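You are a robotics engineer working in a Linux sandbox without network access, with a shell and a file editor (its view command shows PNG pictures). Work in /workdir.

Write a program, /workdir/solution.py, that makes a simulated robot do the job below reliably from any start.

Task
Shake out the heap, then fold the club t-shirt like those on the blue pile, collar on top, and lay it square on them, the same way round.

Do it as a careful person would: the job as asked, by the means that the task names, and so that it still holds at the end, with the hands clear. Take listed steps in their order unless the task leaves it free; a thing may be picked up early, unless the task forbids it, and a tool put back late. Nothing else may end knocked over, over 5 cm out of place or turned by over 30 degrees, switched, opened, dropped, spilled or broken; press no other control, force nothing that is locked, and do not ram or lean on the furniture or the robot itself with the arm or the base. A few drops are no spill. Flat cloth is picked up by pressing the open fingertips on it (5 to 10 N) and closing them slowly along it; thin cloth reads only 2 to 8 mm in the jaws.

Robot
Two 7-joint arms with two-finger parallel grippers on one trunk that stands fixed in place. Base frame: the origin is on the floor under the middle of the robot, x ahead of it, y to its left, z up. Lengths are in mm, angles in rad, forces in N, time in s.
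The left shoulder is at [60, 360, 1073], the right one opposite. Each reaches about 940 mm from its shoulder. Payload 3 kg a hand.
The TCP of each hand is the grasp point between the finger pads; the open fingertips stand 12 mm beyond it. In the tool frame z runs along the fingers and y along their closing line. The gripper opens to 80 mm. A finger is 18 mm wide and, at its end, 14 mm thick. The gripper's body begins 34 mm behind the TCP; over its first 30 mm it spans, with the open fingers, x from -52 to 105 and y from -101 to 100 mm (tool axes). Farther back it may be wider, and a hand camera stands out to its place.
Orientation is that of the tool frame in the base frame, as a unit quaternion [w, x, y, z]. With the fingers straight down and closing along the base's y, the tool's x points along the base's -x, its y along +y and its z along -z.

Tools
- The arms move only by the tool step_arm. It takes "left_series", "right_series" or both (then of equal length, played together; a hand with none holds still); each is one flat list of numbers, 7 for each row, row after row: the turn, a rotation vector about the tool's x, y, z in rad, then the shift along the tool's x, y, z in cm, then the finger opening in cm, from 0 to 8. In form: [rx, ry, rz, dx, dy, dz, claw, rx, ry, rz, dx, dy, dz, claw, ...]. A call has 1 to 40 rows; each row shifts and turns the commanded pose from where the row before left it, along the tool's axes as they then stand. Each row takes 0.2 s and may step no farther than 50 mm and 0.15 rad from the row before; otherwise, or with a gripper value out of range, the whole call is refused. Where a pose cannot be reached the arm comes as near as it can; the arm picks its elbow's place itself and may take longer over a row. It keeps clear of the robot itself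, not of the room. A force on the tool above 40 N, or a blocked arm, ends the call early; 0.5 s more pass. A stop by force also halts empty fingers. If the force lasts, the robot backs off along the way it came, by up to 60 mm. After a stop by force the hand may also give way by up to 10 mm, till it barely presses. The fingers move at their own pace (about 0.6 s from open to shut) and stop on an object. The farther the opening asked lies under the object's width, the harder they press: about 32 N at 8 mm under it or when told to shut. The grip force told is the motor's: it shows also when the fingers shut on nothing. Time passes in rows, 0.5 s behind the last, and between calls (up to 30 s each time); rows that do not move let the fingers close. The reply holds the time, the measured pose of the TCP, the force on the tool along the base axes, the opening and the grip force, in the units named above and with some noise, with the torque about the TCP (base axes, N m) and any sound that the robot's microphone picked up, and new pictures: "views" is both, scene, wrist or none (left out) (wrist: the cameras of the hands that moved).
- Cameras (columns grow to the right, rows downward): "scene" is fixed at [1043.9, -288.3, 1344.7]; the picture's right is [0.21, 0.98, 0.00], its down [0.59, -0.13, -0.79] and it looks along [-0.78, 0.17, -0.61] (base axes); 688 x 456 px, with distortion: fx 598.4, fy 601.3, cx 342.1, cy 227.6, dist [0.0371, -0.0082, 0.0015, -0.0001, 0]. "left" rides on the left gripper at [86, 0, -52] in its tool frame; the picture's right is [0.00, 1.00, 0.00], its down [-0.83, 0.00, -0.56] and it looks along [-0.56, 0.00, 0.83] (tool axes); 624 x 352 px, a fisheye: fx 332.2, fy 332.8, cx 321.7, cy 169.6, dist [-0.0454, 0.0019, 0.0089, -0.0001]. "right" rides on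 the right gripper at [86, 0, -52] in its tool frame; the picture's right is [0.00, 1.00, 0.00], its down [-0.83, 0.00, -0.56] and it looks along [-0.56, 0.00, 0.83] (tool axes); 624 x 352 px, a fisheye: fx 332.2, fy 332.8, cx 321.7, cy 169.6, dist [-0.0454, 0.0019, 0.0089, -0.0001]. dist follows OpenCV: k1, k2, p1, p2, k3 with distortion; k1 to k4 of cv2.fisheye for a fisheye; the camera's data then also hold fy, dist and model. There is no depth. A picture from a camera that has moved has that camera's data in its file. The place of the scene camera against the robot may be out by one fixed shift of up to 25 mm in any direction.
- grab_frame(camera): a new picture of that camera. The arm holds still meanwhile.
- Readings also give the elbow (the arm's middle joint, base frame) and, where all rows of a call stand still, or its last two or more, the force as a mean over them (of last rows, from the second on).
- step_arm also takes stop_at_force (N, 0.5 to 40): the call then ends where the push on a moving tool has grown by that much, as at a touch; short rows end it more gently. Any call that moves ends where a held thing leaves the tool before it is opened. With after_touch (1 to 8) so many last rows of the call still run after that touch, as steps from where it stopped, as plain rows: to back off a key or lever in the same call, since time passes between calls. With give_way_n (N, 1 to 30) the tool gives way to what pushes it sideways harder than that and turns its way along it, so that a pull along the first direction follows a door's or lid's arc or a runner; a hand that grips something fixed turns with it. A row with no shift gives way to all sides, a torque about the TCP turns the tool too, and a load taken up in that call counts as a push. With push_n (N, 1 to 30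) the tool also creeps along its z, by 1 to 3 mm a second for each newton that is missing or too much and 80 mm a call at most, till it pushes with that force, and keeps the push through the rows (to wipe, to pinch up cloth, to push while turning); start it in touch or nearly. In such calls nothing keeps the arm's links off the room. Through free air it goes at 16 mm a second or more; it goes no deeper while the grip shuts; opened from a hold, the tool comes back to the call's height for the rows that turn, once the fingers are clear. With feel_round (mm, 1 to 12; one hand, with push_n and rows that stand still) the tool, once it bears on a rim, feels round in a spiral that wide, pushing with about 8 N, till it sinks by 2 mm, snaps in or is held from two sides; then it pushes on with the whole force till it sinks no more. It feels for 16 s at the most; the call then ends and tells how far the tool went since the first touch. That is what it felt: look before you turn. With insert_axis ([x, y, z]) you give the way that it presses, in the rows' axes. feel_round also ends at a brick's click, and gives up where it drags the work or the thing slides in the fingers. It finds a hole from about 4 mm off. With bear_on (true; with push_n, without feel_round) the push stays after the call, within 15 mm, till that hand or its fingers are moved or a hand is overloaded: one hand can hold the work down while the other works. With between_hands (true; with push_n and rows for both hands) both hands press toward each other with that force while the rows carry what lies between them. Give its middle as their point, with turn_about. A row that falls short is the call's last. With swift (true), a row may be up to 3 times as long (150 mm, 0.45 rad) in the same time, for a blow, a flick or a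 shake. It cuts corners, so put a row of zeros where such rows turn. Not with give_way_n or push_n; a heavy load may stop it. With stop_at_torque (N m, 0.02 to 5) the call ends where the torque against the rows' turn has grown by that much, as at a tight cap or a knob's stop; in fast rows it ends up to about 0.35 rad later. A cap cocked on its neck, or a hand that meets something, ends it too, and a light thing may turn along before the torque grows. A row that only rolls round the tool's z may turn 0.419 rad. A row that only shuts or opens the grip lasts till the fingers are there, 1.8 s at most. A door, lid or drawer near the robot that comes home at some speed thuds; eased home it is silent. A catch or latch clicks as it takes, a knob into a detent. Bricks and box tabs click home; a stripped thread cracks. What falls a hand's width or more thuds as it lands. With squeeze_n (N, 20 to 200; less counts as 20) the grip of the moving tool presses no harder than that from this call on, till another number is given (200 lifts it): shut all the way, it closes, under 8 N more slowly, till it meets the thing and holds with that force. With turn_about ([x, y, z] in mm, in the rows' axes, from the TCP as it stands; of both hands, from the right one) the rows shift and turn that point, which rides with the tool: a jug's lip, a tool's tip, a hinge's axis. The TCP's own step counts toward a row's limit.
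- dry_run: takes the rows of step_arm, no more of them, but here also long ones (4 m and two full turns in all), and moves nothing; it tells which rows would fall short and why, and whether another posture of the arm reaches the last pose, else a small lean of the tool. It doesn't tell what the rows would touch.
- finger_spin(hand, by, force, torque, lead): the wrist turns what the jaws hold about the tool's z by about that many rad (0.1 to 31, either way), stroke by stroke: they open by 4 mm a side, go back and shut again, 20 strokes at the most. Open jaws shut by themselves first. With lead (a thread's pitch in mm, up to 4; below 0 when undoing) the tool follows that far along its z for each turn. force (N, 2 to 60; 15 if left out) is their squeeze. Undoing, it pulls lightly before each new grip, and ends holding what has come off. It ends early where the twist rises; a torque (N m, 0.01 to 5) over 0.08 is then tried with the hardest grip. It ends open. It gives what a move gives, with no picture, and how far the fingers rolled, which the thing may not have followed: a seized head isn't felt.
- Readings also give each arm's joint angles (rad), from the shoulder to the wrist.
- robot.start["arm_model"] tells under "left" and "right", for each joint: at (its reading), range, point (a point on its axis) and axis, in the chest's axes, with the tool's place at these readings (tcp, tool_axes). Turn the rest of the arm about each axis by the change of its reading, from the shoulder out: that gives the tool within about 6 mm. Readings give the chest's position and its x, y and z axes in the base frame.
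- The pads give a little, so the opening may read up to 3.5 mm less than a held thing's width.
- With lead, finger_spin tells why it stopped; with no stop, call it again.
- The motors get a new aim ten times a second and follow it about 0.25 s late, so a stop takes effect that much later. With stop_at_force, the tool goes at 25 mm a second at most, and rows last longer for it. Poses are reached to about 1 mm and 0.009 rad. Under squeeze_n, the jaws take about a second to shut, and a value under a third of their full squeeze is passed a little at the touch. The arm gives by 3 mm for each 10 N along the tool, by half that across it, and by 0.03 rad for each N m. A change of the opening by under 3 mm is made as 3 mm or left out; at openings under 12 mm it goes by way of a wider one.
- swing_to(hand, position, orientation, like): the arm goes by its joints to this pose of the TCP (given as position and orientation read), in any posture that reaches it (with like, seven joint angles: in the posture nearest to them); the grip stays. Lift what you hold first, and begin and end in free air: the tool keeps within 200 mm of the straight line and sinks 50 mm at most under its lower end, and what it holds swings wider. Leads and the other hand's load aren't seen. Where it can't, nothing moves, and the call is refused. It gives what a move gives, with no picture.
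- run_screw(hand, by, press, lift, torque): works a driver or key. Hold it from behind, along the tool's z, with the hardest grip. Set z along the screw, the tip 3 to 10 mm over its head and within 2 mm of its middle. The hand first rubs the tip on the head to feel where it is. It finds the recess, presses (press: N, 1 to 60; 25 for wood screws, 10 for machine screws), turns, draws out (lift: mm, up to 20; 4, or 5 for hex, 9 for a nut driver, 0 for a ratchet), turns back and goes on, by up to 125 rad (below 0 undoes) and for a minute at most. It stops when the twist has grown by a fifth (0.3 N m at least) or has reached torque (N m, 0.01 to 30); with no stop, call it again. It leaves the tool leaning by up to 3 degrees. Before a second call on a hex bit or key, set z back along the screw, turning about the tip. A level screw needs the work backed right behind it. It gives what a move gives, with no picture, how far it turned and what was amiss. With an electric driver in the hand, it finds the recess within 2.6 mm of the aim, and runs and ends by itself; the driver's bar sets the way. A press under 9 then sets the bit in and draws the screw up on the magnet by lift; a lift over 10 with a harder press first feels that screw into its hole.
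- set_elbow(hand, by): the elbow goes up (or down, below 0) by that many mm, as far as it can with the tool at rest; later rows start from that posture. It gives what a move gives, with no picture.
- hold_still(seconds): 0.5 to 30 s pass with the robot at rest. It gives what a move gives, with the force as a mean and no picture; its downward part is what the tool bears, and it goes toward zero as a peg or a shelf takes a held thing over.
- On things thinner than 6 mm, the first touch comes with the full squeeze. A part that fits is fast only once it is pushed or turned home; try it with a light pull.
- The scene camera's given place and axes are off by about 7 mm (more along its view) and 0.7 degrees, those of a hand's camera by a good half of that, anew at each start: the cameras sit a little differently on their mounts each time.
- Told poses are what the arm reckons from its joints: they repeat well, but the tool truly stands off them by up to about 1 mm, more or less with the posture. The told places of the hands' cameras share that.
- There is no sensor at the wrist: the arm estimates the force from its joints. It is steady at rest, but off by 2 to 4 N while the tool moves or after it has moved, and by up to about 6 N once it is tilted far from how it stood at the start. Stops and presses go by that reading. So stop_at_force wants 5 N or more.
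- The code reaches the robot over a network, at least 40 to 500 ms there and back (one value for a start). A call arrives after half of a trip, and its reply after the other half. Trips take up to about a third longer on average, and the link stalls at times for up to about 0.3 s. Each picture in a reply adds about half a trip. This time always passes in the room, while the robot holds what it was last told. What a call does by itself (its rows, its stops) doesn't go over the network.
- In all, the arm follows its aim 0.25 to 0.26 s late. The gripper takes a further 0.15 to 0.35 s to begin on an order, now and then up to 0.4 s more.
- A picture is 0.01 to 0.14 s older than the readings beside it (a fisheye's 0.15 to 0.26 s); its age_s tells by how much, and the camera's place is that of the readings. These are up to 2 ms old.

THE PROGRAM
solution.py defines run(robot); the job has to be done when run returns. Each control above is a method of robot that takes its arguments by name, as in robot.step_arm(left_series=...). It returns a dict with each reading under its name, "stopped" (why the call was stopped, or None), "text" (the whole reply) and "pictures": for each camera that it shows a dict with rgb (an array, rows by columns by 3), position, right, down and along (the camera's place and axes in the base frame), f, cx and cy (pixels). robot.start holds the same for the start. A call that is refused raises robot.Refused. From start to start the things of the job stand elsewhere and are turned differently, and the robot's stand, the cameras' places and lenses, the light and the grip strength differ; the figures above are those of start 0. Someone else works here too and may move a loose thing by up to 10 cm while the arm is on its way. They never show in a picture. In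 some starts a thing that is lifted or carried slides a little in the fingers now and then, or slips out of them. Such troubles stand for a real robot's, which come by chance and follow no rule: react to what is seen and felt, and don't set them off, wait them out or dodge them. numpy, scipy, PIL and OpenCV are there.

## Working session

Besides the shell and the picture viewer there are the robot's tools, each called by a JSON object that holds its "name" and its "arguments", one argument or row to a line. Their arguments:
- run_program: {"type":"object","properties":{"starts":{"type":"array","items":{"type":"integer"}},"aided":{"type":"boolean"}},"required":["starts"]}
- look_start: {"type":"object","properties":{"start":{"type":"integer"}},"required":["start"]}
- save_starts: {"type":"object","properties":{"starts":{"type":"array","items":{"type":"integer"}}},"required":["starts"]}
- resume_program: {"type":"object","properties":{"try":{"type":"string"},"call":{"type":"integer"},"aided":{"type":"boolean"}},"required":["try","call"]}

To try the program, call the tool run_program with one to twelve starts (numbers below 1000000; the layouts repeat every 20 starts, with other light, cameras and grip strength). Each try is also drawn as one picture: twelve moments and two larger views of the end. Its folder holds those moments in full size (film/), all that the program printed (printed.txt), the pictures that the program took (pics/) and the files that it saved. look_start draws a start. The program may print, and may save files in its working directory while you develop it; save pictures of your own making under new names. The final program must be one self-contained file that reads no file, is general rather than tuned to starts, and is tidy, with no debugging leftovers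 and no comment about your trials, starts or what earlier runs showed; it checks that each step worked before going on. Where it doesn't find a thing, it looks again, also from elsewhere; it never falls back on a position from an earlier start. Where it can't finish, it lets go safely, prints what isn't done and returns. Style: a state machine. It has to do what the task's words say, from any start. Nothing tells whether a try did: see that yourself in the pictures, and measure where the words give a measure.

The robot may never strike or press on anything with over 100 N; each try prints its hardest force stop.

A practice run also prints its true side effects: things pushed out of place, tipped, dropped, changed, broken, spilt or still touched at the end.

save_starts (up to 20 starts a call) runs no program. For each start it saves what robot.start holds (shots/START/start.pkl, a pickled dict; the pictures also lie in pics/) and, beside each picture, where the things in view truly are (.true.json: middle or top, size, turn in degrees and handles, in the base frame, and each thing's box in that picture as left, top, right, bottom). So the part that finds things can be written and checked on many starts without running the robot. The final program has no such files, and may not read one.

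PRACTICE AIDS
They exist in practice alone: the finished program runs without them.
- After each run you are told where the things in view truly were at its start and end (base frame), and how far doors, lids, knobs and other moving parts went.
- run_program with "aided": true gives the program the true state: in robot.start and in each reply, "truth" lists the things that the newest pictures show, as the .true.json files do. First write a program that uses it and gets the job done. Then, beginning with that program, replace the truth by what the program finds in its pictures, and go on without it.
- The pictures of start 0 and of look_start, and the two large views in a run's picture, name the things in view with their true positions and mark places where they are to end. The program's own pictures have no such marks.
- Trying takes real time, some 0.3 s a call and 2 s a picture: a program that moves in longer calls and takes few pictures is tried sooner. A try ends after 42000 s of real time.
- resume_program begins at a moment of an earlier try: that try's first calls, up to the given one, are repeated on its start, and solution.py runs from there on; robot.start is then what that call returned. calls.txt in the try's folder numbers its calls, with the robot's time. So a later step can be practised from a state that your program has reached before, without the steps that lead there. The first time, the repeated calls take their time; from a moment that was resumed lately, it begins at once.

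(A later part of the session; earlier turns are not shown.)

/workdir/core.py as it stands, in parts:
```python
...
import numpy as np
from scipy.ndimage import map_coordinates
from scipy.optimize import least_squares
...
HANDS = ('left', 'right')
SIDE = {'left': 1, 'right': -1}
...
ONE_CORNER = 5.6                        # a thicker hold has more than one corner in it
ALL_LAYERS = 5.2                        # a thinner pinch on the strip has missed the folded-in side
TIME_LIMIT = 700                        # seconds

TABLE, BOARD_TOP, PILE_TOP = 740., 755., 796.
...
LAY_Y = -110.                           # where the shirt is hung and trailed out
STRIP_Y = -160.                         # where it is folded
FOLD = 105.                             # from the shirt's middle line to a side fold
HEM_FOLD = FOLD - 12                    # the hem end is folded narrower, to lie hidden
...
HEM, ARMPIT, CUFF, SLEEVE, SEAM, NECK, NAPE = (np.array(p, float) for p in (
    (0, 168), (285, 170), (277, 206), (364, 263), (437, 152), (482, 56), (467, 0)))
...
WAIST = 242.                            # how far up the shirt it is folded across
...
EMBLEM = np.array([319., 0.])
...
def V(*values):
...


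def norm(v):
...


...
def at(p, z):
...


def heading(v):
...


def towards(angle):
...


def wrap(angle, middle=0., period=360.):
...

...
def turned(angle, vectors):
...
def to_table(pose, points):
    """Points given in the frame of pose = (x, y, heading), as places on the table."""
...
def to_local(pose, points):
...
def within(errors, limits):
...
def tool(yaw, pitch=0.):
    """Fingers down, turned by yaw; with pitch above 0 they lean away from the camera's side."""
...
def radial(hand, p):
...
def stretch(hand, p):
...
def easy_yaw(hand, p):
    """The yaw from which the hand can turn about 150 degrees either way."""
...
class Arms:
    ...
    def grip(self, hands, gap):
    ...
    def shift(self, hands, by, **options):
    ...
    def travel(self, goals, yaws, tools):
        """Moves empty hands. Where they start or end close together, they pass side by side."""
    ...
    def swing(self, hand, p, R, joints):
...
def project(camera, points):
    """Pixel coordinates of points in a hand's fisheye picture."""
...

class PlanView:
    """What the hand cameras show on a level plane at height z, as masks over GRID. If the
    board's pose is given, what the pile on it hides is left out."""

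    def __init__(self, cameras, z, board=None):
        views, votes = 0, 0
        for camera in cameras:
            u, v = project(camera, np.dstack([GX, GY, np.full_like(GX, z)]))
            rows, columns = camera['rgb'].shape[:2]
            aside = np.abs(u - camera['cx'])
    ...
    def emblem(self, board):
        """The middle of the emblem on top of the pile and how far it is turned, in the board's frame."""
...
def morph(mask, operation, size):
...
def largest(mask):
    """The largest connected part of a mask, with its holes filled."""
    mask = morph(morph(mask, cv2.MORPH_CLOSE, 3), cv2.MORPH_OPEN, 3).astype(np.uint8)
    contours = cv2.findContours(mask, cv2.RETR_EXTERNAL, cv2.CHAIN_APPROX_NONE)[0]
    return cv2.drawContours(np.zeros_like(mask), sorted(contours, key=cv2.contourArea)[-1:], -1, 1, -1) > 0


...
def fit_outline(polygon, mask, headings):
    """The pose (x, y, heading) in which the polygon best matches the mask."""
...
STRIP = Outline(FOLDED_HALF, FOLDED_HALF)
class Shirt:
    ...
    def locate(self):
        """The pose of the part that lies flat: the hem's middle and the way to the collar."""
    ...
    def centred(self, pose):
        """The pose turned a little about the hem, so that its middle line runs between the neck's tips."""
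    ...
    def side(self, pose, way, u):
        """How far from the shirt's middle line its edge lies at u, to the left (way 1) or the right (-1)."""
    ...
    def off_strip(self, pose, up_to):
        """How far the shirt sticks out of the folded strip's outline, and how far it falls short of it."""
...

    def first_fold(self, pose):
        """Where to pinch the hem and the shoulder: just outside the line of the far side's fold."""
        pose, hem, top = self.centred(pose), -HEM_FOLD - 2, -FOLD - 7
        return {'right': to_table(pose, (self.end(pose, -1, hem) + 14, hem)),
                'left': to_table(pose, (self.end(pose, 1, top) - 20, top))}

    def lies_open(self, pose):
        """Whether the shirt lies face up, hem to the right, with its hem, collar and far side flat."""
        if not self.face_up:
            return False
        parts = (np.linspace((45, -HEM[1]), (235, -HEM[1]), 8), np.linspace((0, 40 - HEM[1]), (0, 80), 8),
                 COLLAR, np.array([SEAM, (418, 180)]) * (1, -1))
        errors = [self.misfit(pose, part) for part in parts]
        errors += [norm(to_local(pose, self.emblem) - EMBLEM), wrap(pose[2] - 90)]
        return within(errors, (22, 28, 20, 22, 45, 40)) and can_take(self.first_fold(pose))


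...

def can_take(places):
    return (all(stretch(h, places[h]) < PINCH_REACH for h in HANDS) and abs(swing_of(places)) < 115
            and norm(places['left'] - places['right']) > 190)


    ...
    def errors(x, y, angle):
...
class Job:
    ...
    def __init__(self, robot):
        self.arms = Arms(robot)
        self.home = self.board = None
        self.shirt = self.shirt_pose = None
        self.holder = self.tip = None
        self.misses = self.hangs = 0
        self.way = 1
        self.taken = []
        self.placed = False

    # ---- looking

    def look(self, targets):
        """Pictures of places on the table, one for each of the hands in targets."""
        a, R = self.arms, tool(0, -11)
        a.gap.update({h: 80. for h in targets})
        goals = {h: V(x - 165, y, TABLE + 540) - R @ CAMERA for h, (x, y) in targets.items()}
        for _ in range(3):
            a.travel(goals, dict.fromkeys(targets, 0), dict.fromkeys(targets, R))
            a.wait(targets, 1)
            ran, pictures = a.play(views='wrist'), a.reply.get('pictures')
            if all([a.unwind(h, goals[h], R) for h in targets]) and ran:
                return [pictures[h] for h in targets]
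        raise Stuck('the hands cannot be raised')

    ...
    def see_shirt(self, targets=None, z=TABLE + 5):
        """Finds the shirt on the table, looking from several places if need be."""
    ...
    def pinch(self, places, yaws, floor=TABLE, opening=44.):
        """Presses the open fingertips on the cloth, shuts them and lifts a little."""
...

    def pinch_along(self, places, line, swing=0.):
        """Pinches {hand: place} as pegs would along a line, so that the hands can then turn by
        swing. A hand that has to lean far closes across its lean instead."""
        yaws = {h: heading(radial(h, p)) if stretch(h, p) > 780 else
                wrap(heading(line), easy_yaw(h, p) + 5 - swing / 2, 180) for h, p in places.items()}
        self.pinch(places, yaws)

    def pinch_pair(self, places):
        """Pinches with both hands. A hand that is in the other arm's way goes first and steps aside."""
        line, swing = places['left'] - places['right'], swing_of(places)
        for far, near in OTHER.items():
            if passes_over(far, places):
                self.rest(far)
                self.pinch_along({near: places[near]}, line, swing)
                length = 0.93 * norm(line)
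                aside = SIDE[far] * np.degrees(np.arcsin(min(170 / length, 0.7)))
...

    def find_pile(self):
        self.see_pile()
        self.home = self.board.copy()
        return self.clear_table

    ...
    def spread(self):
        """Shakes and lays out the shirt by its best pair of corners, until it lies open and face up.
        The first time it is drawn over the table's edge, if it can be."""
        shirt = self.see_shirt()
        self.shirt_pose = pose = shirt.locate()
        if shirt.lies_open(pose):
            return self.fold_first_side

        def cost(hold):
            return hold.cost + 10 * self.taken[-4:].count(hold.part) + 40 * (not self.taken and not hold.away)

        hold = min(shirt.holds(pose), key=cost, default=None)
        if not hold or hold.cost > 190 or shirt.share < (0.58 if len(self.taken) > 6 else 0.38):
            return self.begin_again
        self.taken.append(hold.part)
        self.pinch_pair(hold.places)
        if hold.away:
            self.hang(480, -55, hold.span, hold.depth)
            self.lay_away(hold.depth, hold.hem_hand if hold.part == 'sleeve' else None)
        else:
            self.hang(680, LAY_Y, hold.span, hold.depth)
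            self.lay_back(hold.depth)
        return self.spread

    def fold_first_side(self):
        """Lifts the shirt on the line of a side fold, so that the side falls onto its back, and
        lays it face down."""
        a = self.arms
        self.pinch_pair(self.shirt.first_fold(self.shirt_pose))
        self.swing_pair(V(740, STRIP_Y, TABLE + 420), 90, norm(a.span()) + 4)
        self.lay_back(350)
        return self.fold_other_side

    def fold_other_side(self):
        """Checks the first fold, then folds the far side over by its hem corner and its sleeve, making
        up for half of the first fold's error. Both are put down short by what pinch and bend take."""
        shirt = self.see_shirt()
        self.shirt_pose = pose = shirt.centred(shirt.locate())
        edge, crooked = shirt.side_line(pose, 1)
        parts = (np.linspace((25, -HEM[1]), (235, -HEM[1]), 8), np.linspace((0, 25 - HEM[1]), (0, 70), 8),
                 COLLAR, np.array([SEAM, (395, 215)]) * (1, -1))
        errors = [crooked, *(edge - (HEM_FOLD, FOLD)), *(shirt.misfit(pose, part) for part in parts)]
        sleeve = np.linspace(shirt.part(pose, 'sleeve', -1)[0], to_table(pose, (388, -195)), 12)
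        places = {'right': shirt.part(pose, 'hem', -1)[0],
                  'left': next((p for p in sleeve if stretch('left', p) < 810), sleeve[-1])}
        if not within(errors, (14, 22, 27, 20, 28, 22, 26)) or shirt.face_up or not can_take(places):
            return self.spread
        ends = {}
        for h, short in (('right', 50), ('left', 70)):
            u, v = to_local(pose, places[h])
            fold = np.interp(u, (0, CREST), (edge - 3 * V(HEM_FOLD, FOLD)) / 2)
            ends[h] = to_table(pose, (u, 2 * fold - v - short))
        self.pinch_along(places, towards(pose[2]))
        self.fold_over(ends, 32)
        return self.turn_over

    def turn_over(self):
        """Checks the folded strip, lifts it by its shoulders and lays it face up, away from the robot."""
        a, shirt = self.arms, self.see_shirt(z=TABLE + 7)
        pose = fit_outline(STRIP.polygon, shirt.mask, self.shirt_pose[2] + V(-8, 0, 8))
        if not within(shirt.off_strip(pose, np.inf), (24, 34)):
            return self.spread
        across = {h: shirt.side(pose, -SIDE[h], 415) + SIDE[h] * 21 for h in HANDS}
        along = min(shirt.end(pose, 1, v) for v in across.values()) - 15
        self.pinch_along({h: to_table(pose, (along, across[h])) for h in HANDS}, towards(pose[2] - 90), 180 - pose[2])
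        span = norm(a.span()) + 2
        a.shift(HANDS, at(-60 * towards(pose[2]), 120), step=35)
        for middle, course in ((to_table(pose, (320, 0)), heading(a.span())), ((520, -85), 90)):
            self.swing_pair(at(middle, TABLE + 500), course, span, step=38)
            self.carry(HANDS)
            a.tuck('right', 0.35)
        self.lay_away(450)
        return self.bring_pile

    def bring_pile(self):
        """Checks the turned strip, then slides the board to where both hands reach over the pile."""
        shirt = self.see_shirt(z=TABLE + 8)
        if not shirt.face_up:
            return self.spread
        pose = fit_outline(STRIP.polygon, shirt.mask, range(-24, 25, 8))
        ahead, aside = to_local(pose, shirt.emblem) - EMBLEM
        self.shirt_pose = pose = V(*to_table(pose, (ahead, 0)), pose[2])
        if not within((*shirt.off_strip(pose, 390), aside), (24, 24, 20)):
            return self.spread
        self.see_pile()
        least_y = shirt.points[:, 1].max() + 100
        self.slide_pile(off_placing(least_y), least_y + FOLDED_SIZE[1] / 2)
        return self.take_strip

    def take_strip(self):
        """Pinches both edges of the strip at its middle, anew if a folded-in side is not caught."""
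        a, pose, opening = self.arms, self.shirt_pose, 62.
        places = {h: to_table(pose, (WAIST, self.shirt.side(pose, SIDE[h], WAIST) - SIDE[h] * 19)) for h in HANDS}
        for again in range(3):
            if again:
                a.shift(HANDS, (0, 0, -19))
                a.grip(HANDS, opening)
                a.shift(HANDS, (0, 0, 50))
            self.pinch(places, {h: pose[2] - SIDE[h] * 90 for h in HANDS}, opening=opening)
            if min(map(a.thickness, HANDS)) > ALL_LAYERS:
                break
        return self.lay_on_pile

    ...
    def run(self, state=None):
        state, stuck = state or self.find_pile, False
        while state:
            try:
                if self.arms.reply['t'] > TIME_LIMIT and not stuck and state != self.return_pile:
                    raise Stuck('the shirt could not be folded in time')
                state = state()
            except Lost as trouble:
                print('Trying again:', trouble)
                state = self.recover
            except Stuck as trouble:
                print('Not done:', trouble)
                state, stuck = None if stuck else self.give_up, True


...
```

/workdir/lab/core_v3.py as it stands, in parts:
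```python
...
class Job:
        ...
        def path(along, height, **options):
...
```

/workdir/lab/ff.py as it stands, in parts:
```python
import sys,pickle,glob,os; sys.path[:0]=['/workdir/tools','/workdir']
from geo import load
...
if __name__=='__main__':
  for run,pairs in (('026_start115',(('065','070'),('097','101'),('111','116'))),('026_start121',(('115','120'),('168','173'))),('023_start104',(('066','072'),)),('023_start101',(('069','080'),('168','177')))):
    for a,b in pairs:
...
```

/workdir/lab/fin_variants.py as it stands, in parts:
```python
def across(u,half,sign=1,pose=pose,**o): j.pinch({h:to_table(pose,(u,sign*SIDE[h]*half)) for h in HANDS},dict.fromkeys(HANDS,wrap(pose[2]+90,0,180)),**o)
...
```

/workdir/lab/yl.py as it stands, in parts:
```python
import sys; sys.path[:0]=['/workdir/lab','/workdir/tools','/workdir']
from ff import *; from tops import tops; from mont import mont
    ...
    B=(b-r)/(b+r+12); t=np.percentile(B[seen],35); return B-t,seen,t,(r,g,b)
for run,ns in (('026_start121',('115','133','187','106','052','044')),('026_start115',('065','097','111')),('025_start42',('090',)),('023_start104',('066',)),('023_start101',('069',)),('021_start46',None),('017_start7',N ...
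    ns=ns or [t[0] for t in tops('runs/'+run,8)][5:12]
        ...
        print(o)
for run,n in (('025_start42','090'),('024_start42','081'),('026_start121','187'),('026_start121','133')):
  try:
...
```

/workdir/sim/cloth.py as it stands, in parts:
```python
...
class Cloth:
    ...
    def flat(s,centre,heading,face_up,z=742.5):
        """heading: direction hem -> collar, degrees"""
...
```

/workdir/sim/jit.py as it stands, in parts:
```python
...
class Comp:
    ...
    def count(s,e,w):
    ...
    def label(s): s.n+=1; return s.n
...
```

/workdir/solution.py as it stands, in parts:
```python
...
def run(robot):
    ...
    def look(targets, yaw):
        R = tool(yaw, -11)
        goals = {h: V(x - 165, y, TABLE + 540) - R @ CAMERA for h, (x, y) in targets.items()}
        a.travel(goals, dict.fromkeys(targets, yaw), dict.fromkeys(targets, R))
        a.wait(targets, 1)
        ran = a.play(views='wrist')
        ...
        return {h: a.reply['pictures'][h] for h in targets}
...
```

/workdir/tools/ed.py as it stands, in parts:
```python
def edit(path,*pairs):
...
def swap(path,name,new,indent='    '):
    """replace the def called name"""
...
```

View /workdir/view/a.png

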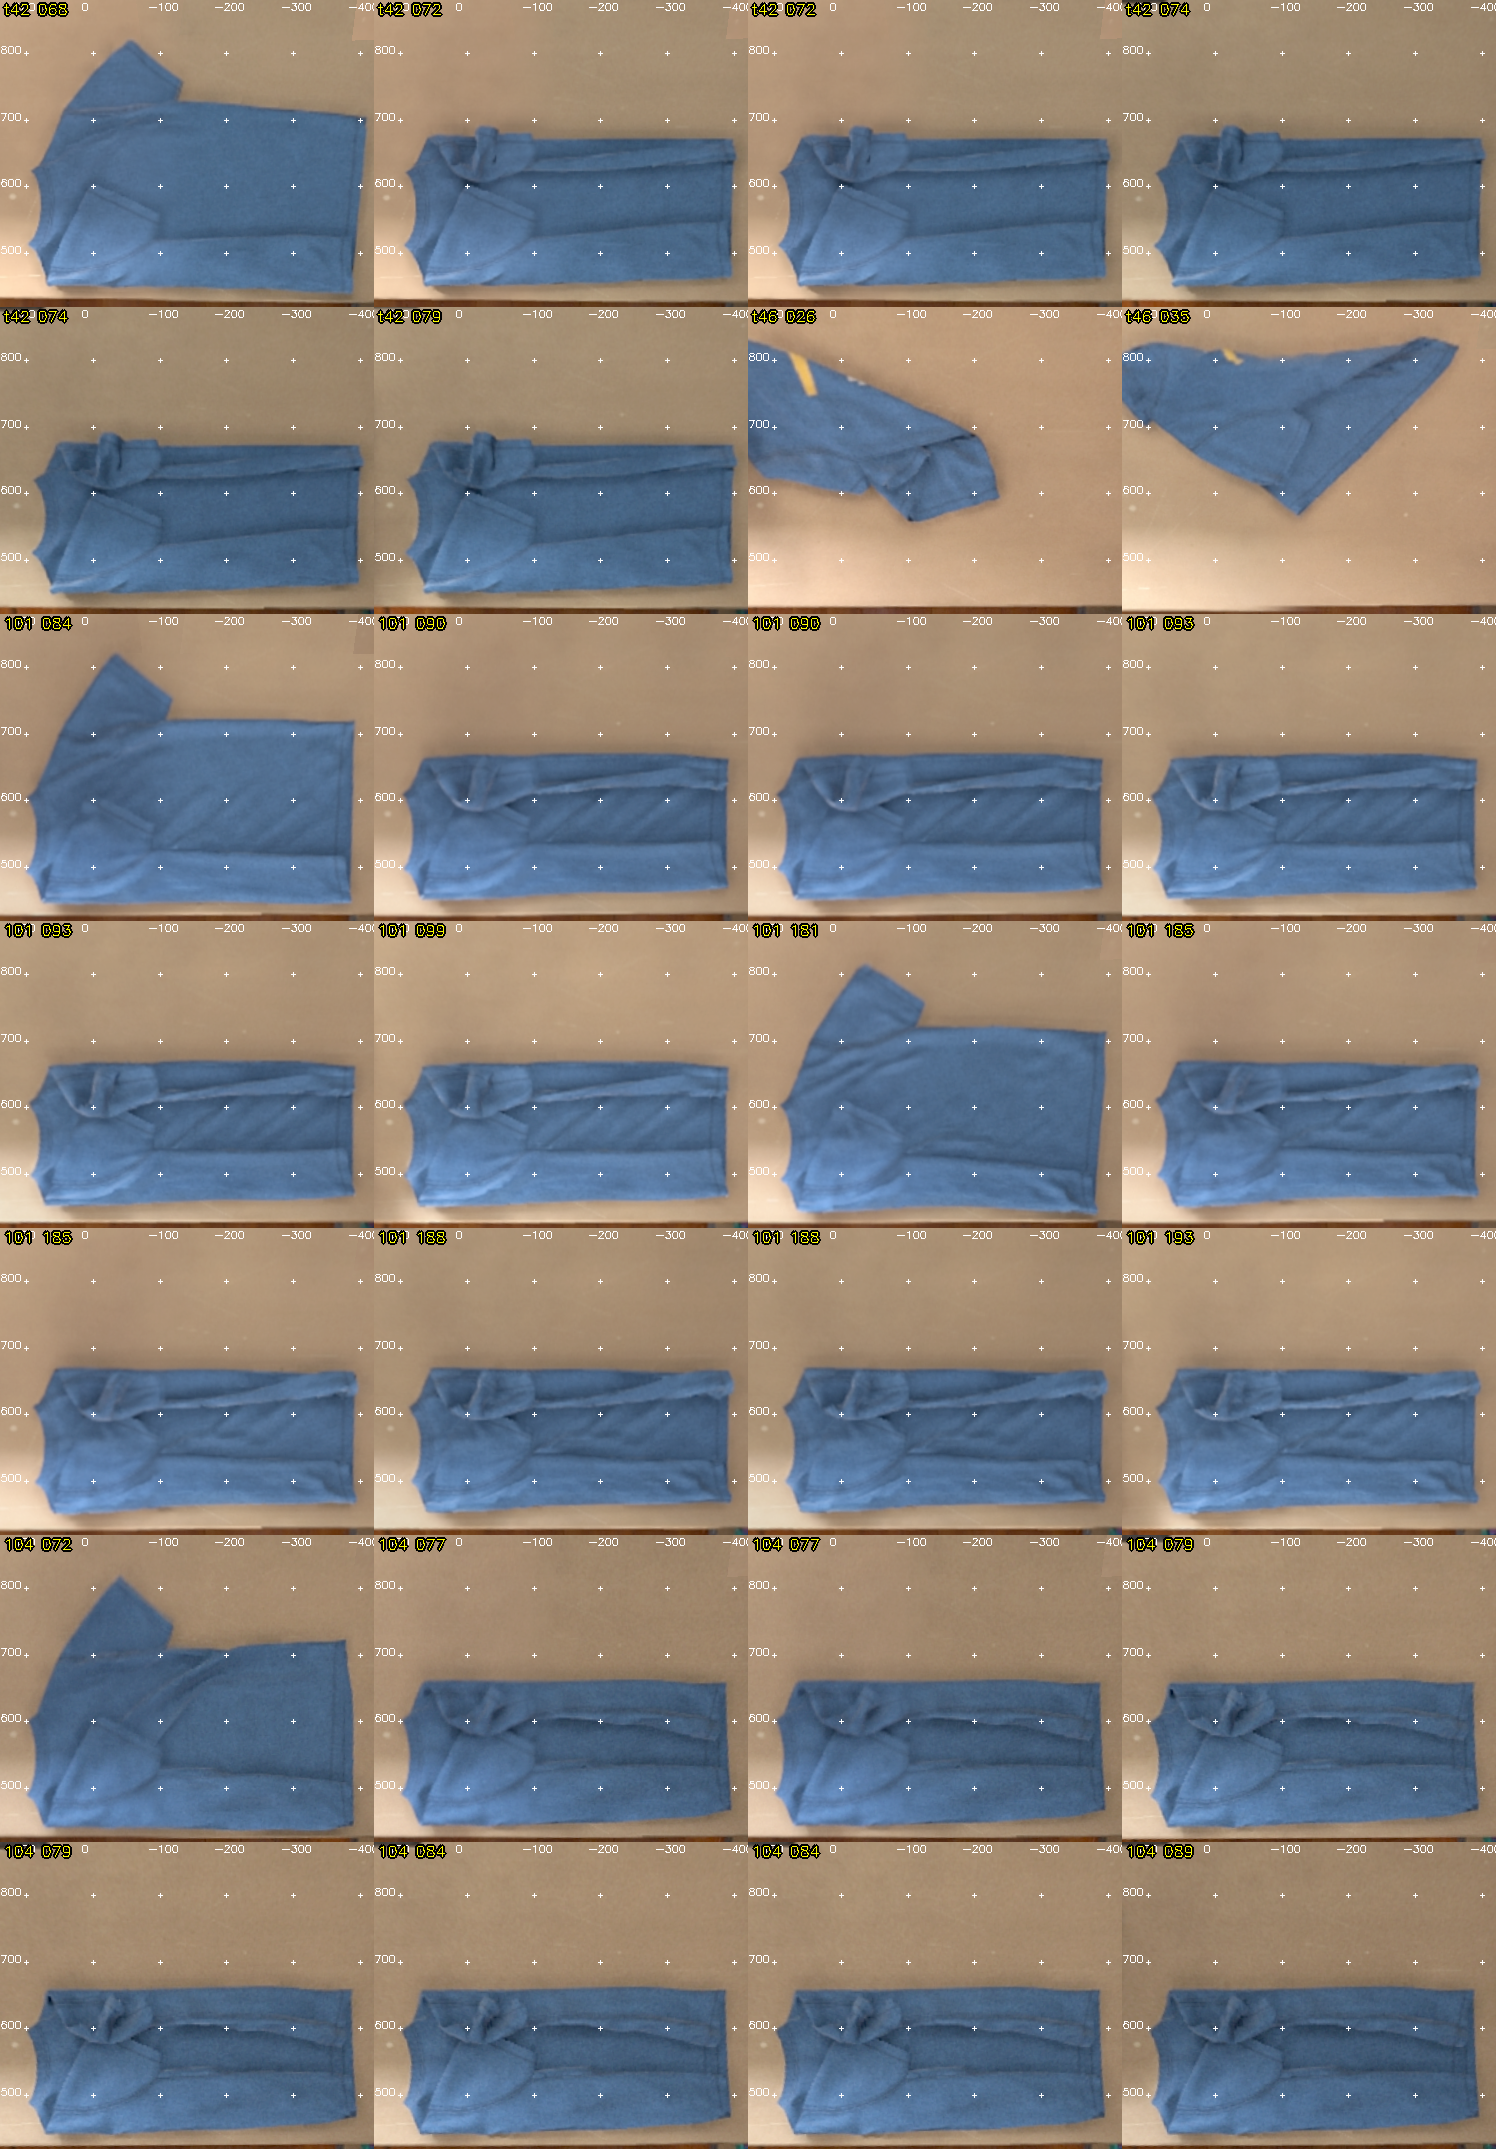

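```bash
cd /workdir; cat > /tmp/e.py <<'E'
import sys; sys.path.insert(0,'tools')
from ed import *
edit('core.py',
"from scipy.ndimage import map_coordinates","from scipy.ndimage import binary_fill_holes, label, map_coordinates",
"ALL_LAYERS = 5.2                        # a thinner pinch on the strip has missed the folded-in side\n",
"SHOULDER_LAYERS, WAIST_LAYERS = 2.8, 5.2    # a thinner pinch on the strip has missed the folded-in side\n",
"STRIP_Y = -160. ","STRIP_Y = -135. ",
"FOLD = 105. ","FOLD = 108. ",
'''    mask = morph(morph(mask, cv2.MORPH_CLOSE, 3), cv2.MORPH_OPEN, 3).astype(np.uint8)
    contours = cv2.findContours(mask, cv2.RETR_EXTERNAL, cv2.CHAIN_APPROX_NONE)[0]
    return cv2.drawContours(np.zeros_like(mask), sorted(contours, key=cv2.contourArea)[-1:], -1, 1, -1) > 0
''','''    parts = label(morph(binary_fill_holes(morph(mask, cv2.MORPH_CLOSE, 3)), cv2.MORPH_OPEN, 3))[0]
    return parts == 1 + np.bincount(parts.ravel(), minlength=2)[1:].argmax()
''',
'''class PlanView:
''','''def plan_shift(first, second, middle):
    """By how much the things around middle seem to be shifted in the second of two pictures."""
    def plan(camera, margin):
        x, y = np.mgrid[-110 - margin:111 + margin, -80 - margin:81 + margin]
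        pixels = project(camera, at(middle, TABLE + 45) + np.dstack([x, y, 0 * x]))
        return cv2.remap(cv2.GaussianBlur(camera['rgb'], (0, 0), 0.7), *pixels, cv2.INTER_LINEAR)

    _, score, _, (column, row) = cv2.minMaxLoc(cv2.matchTemplate(plan(second, 45), plan(first, 0), cv2.TM_CCOEFF_NORMED))
    return V(row, column) - 45 if score > 0.9 else V(np.nan, np.nan)


class PlanView:
''',
'''    def first_fold(self, pose):
        """Where to pinch the hem and the shoulder: just outside the line of the far side's fold."""
        pose, hem, top = self.centred(pose), -HEM_FOLD - 2, -FOLD - 7
''','''    def first_fold(self, pose, widen=(0, 0)):
        """Where to pinch the hem and the shoulder: just outside the line of the far side's fold."""
        pose, (hem, top) = self.centred(pose), -V(HEM_FOLD + 1, FOLD + 11) - widen
''',
'''        errors += [norm(to_local(pose, self.emblem) - EMBLEM), wrap(pose[2] - 90)]
        return within(errors, (22, 28, 20, 22, 45, 40)) and can_take(self.first_fold(pose))
''','''        errors += [*(to_local(pose, self.emblem) - EMBLEM + (0, 18)), wrap(pose[2] - 90)]
        return within(errors, (22, 28, 20, 22, 35, 45, 40)) and can_take(self.first_fold(pose))
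''',
'''        """Whether the shirt lies face up, hem to the right, with its hem, collar and far side flat."""
''','''        """Whether the shirt lies face up, hem to the right, with its hem, collar and far side flat.
        The near sleeve may lie on the emblem."""
''',
'''        self.home = self.board = None
''','''        self.camera_error = dict.fromkeys(HANDS, V(0, 0, 0))
        self.home = self.board = None
''',
'''        self.way = 1
        self.taken = []
''','''        self.way = 1
        self.taken = []
        self.widen = V(0, 0)
''',
'''    def look(self, targets):''','''    def look(self, targets, yaw=0):''',
"a, R = self.arms, tool(0, -11)","a, R = self.arms, tool(yaw, -11)",
"a.travel(goals, dict.fromkeys(targets, 0), dict","a.travel(goals, dict.fromkeys(targets, yaw), dict",
"                return [pictures[h] for h in targets]\n",
"                return [{**pictures[h], 'position': pictures[h]['position'] - self.camera_error[h]} for h in targets]\n",
'''    def pinch_along(self, places, line, swing=0.):
        """Pinches {hand: place} as pegs would along a line, so that the hands can then turn by
        swing. A hand that has to lean far closes across its lean instead."""
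        yaws = {h: heading(radial(h, p)) if stretch(h, p) > 780 else
                wrap(heading(line), easy_yaw(h, p) + 5 - swing / 2, 180) for h, p in places.items()}
        self.pinch(places, yaws)
''','''    def pinch_along(self, places, line, swing=0.):
        self.pinch(places, peg_yaws(places, line, swing))

    def pinch_layers(self, places, yaws, opening, thickness):
        """Pinches with both hands, anew and wider while a hold is too thin to have all layers in it."""
        a = self.arms
        for wider in (0, 8, 16):
            if wider:
                a.shift(HANDS, (0, 0, -19))
                a.grip(HANDS, opening)
                a.shift(HANDS, (0, 0, 50))
            self.pinch(places, yaws, opening=opening + wider)
            if min(map(a.thickness, HANDS)) > thickness:
                break
''',
'''def can_take(places):''','''def peg_yaws(places, line, swing):
    """The yaws for pinching {hand: place} as pegs would along a line, so that the hands can then
    turn by swing. A hand that has to lean far closes across its lean instead."""
    return {h: heading(radial(h, p)) if stretch(h, p) > 780 else
            wrap(heading(line), easy_yaw(h, p) + 5 - swing / 2, 180) for h, p in places.items()}


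def can_take(places):''',
'''    def find_pile(self):
''','''    def calibrate(self):
        """Finds how far each hand's camera is off, from how the table seems to shift as the camera
        turns on the spot. Turning back must undo the shift, or something has moved."""
        targets = {'left': (640, 150), 'right': (630, -210)}
        for _ in range(3):
            views = zip(*(self.look(targets, yaw) for yaw in (60, -60, 60)))
            shifts = {h: [plan_shift(view, aside, targets[h]) for view in (before, after)]
                      for h, (before, aside, after) in zip(targets, views)}
            steady = [h for h in HANDS if norm(np.subtract(*shifts[h])) < 4]
            if len(steady) == 2:
                break
        self.camera_error.update({h: at(turned(90, np.mean(shifts[h], 0)) / np.sqrt(3), 0) for h in steady})
        return self.find_pile

    def find_pile(self):
''',
"state or self.find_pile, False","state or self.calibrate, False",
'''        The first time it is drawn over the table's edge, if it can be."""
        shirt = self.see_shirt()
        self.shirt_pose = pose = shirt.locate()
''','''        The first time it is drawn over the table's edge, if it can be. Once it lies fairly open, it
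        is no longer laid with its hem to the left."""
        shirt = self.see_shirt()
        self.shirt_pose = pose = shirt.locate()
        fairly_open = shirt.share > 0.7
''',
'''            return hold.cost + 10 * self.taken[-4:].count(hold.part) + 40 * (not self.taken and not hold.away)
''','''            return (hold.cost + 10 * self.taken[-4:].count(hold.part) + 40 * (not self.taken and not hold.away)
                    + 100 * (fairly_open and hold.part != 'hem' and hold.hem_hand == 'left'))
''',
"hold.cost > 190 or","hold.cost > 190 + 40 * fairly_open or",
"self.shirt.first_fold(self.shirt_pose))","self.shirt.first_fold(self.shirt_pose, self.widen))",
'''        if not within(errors, (14, 22, 27, 20, 28, 22, 26)) or shirt.face_up''','''        if within(errors[:3], (14, 45, 45)):
            self.widen = np.clip(self.widen - 0.7 * V(*errors[1:3]), -20, 20)
        if not within(errors, (14, 22, 25, 20, 28, 22, 26)) or shirt.face_up''',
"stretch('left', p) < 810","stretch('left', p) < 815",
'''        self.pinch_along({h: to_table(pose, (along, across[h])) for h in HANDS}, towards(pose[2] - 90), 180 - pose[2])
''','''        places = {h: to_table(pose, (along, across[h])) for h in HANDS}
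        self.pinch_layers(places, peg_yaws(places, towards(pose[2] - 90), 180 - pose[2]), 48., SHOULDER_LAYERS)
''',
'''        if not within((*shirt.off_strip(pose, 390), aside), (24, 24, 20)):
''','''        collar = to_local(pose, shirt.points)[:, 0].max() - NECK[0]
        if not within((*shirt.off_strip(pose, 390), aside, collar), (22, 26, 20, 30)):
''')
swap('core.py','take_strip','''    def take_strip(self):
        """Pinches both edges of the strip at its middle."""
        pose = self.shirt_pose
        places = {h: to_table(pose, (WAIST, self.shirt.side(pose, SIDE[h], WAIST) - SIDE[h] * 19)) for h in HANDS}
        self.pinch_layers(places, {h: pose[2] - SIDE[h] * 90 for h in HANDS}, 62., WAIST_LAYERS)
        return self.lay_on_pile
''')
E
python3 /tmp/e.py; awk 'length>120 {print FILENAME": "FNR}' core.py; cat > lab/t.py <<'E'
import sys; sys.path[:0]=['/workdir/lab','/workdir/tools','/workdir']
from ff import *
for run,n in (('025_start42','090'),('024_start42','083'),('024_start42','082'),('026_start121','187'),('026_start121','133')):
  for cal in (0,1):
   try:
    s=shirt(run,n,cal,1,748); pose=fit_outline(STRIP.polygon,s.mask,range(-24,25,8)); p0=pose
    ahead, aside = to_local(pose, s.emblem) - EMBLEM
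    pose = V(*to_table(pose, (ahead, 0)), pose[2])
    print(run,n,cal,p0.round(),round(ahead),np.round(s.off_strip(pose,390)),round(aside),round(to_local(pose,s.points)[:,0].max()-NECK[0]))
   except Exception as e: print(run,n,repr(e)[:50])
E
python3 lab/t.py; ls runs/024_start42/pics | tr '\n' ' '; sed -n 1,60p sim/run.py
```

```text
core.py: 365
025_start42 090 0 [353. -87.  -1.] 15 [12.  9.] 3 -10
025_start42 090 1 [353. -87.  -1.] 15 [12.  9.] 3 -10
024_start42 083 TypeError("'int' object is not subscriptable")
024_start42 083 TypeError("'int' object is not subscriptable")
024_start42 082 TypeError("'int' object is not subscriptable")
024_start42 082 TypeError("'int' object is not subscriptable")
026_start121 187 0 [350. -96.  -0.] 10 [ 1. 23.] 12 -11
026_start121 187 1 [ 350. -103.    2.] 11 [-1. 16.] 0 -11
026_start121 133 0 [ 327. -118.    4.] 35 [18. 16.] -3 -30
026_start121 133 1 [ 328. -123.    4.] 36 [22.  9.] -1 -31
080_left.json 080_left.png 080_right.json 080_right.png 081_left.json 081_left.png 081_right.json 081_right.png 084_left.json 084_left.png 084_right.json 084_right.png 084_scene.json 084_scene.png 086_left.json 086_left.png 086_right.json 086_right.png 086_scene.json 086_scene.png 088_left.json 088_left.png 088_right.json 088_right.png 088_scene.json 088_scene.png 089_left.json 089_left.png 089_right.json 089_right.png 091_left.json 091_left.png 091_right.json 091_right.png 095_left.json 095_left.png 095_right.json 095_right.png 095_scene.json 095_scene.png 096_left.json 096_left.png 096_right.json 096_right.png 096_scene.json 096_scene.png 097_left.json 097_left.png 097_right.json 097_right.png 097_scene.json 097_scene.png 098_left.json 098_left.png 098_right.json 098_right.png 100_left.json 100_left.png 100_right.json 100_right.png 101_left.json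 101_left.png 103_left.json 103_left.png import sys,time,importlib.util; sys.path.insert(0,'/workdir/sim')
from fake import *
def load(path):
    sp=importlib.util.spec_from_file_location('sol',path); m=importlib.util.module_from_spec(sp); sp.loader.exec_module(m); return m
CL=dict(h=16.,c=12.,seam=.7,comp=.15,mu=.4)
if __name__=='__main__':
    st=int(sys.argv[2]); seed=int(sys.argv[3]) if len(sys.argv)>3 else st; out=f'/workdir/fruns/{st}_{seed}'; os.system(f'rm -rf {out}')
    CL['c']=(10.,12.,14.)[seed%3]; CL['h']=17.; r=Fake(st,seed,out,**CL); r.heap(seed); t=time.time()
    try: load(sys.argv[1]).run(r)
    finally: print('real',round(time.time()-t),r.score()); r.save_film(out+'/film.png'); pickle.dump((r.snap,r.film),open(out+'/snap.pkl','wb'))
```

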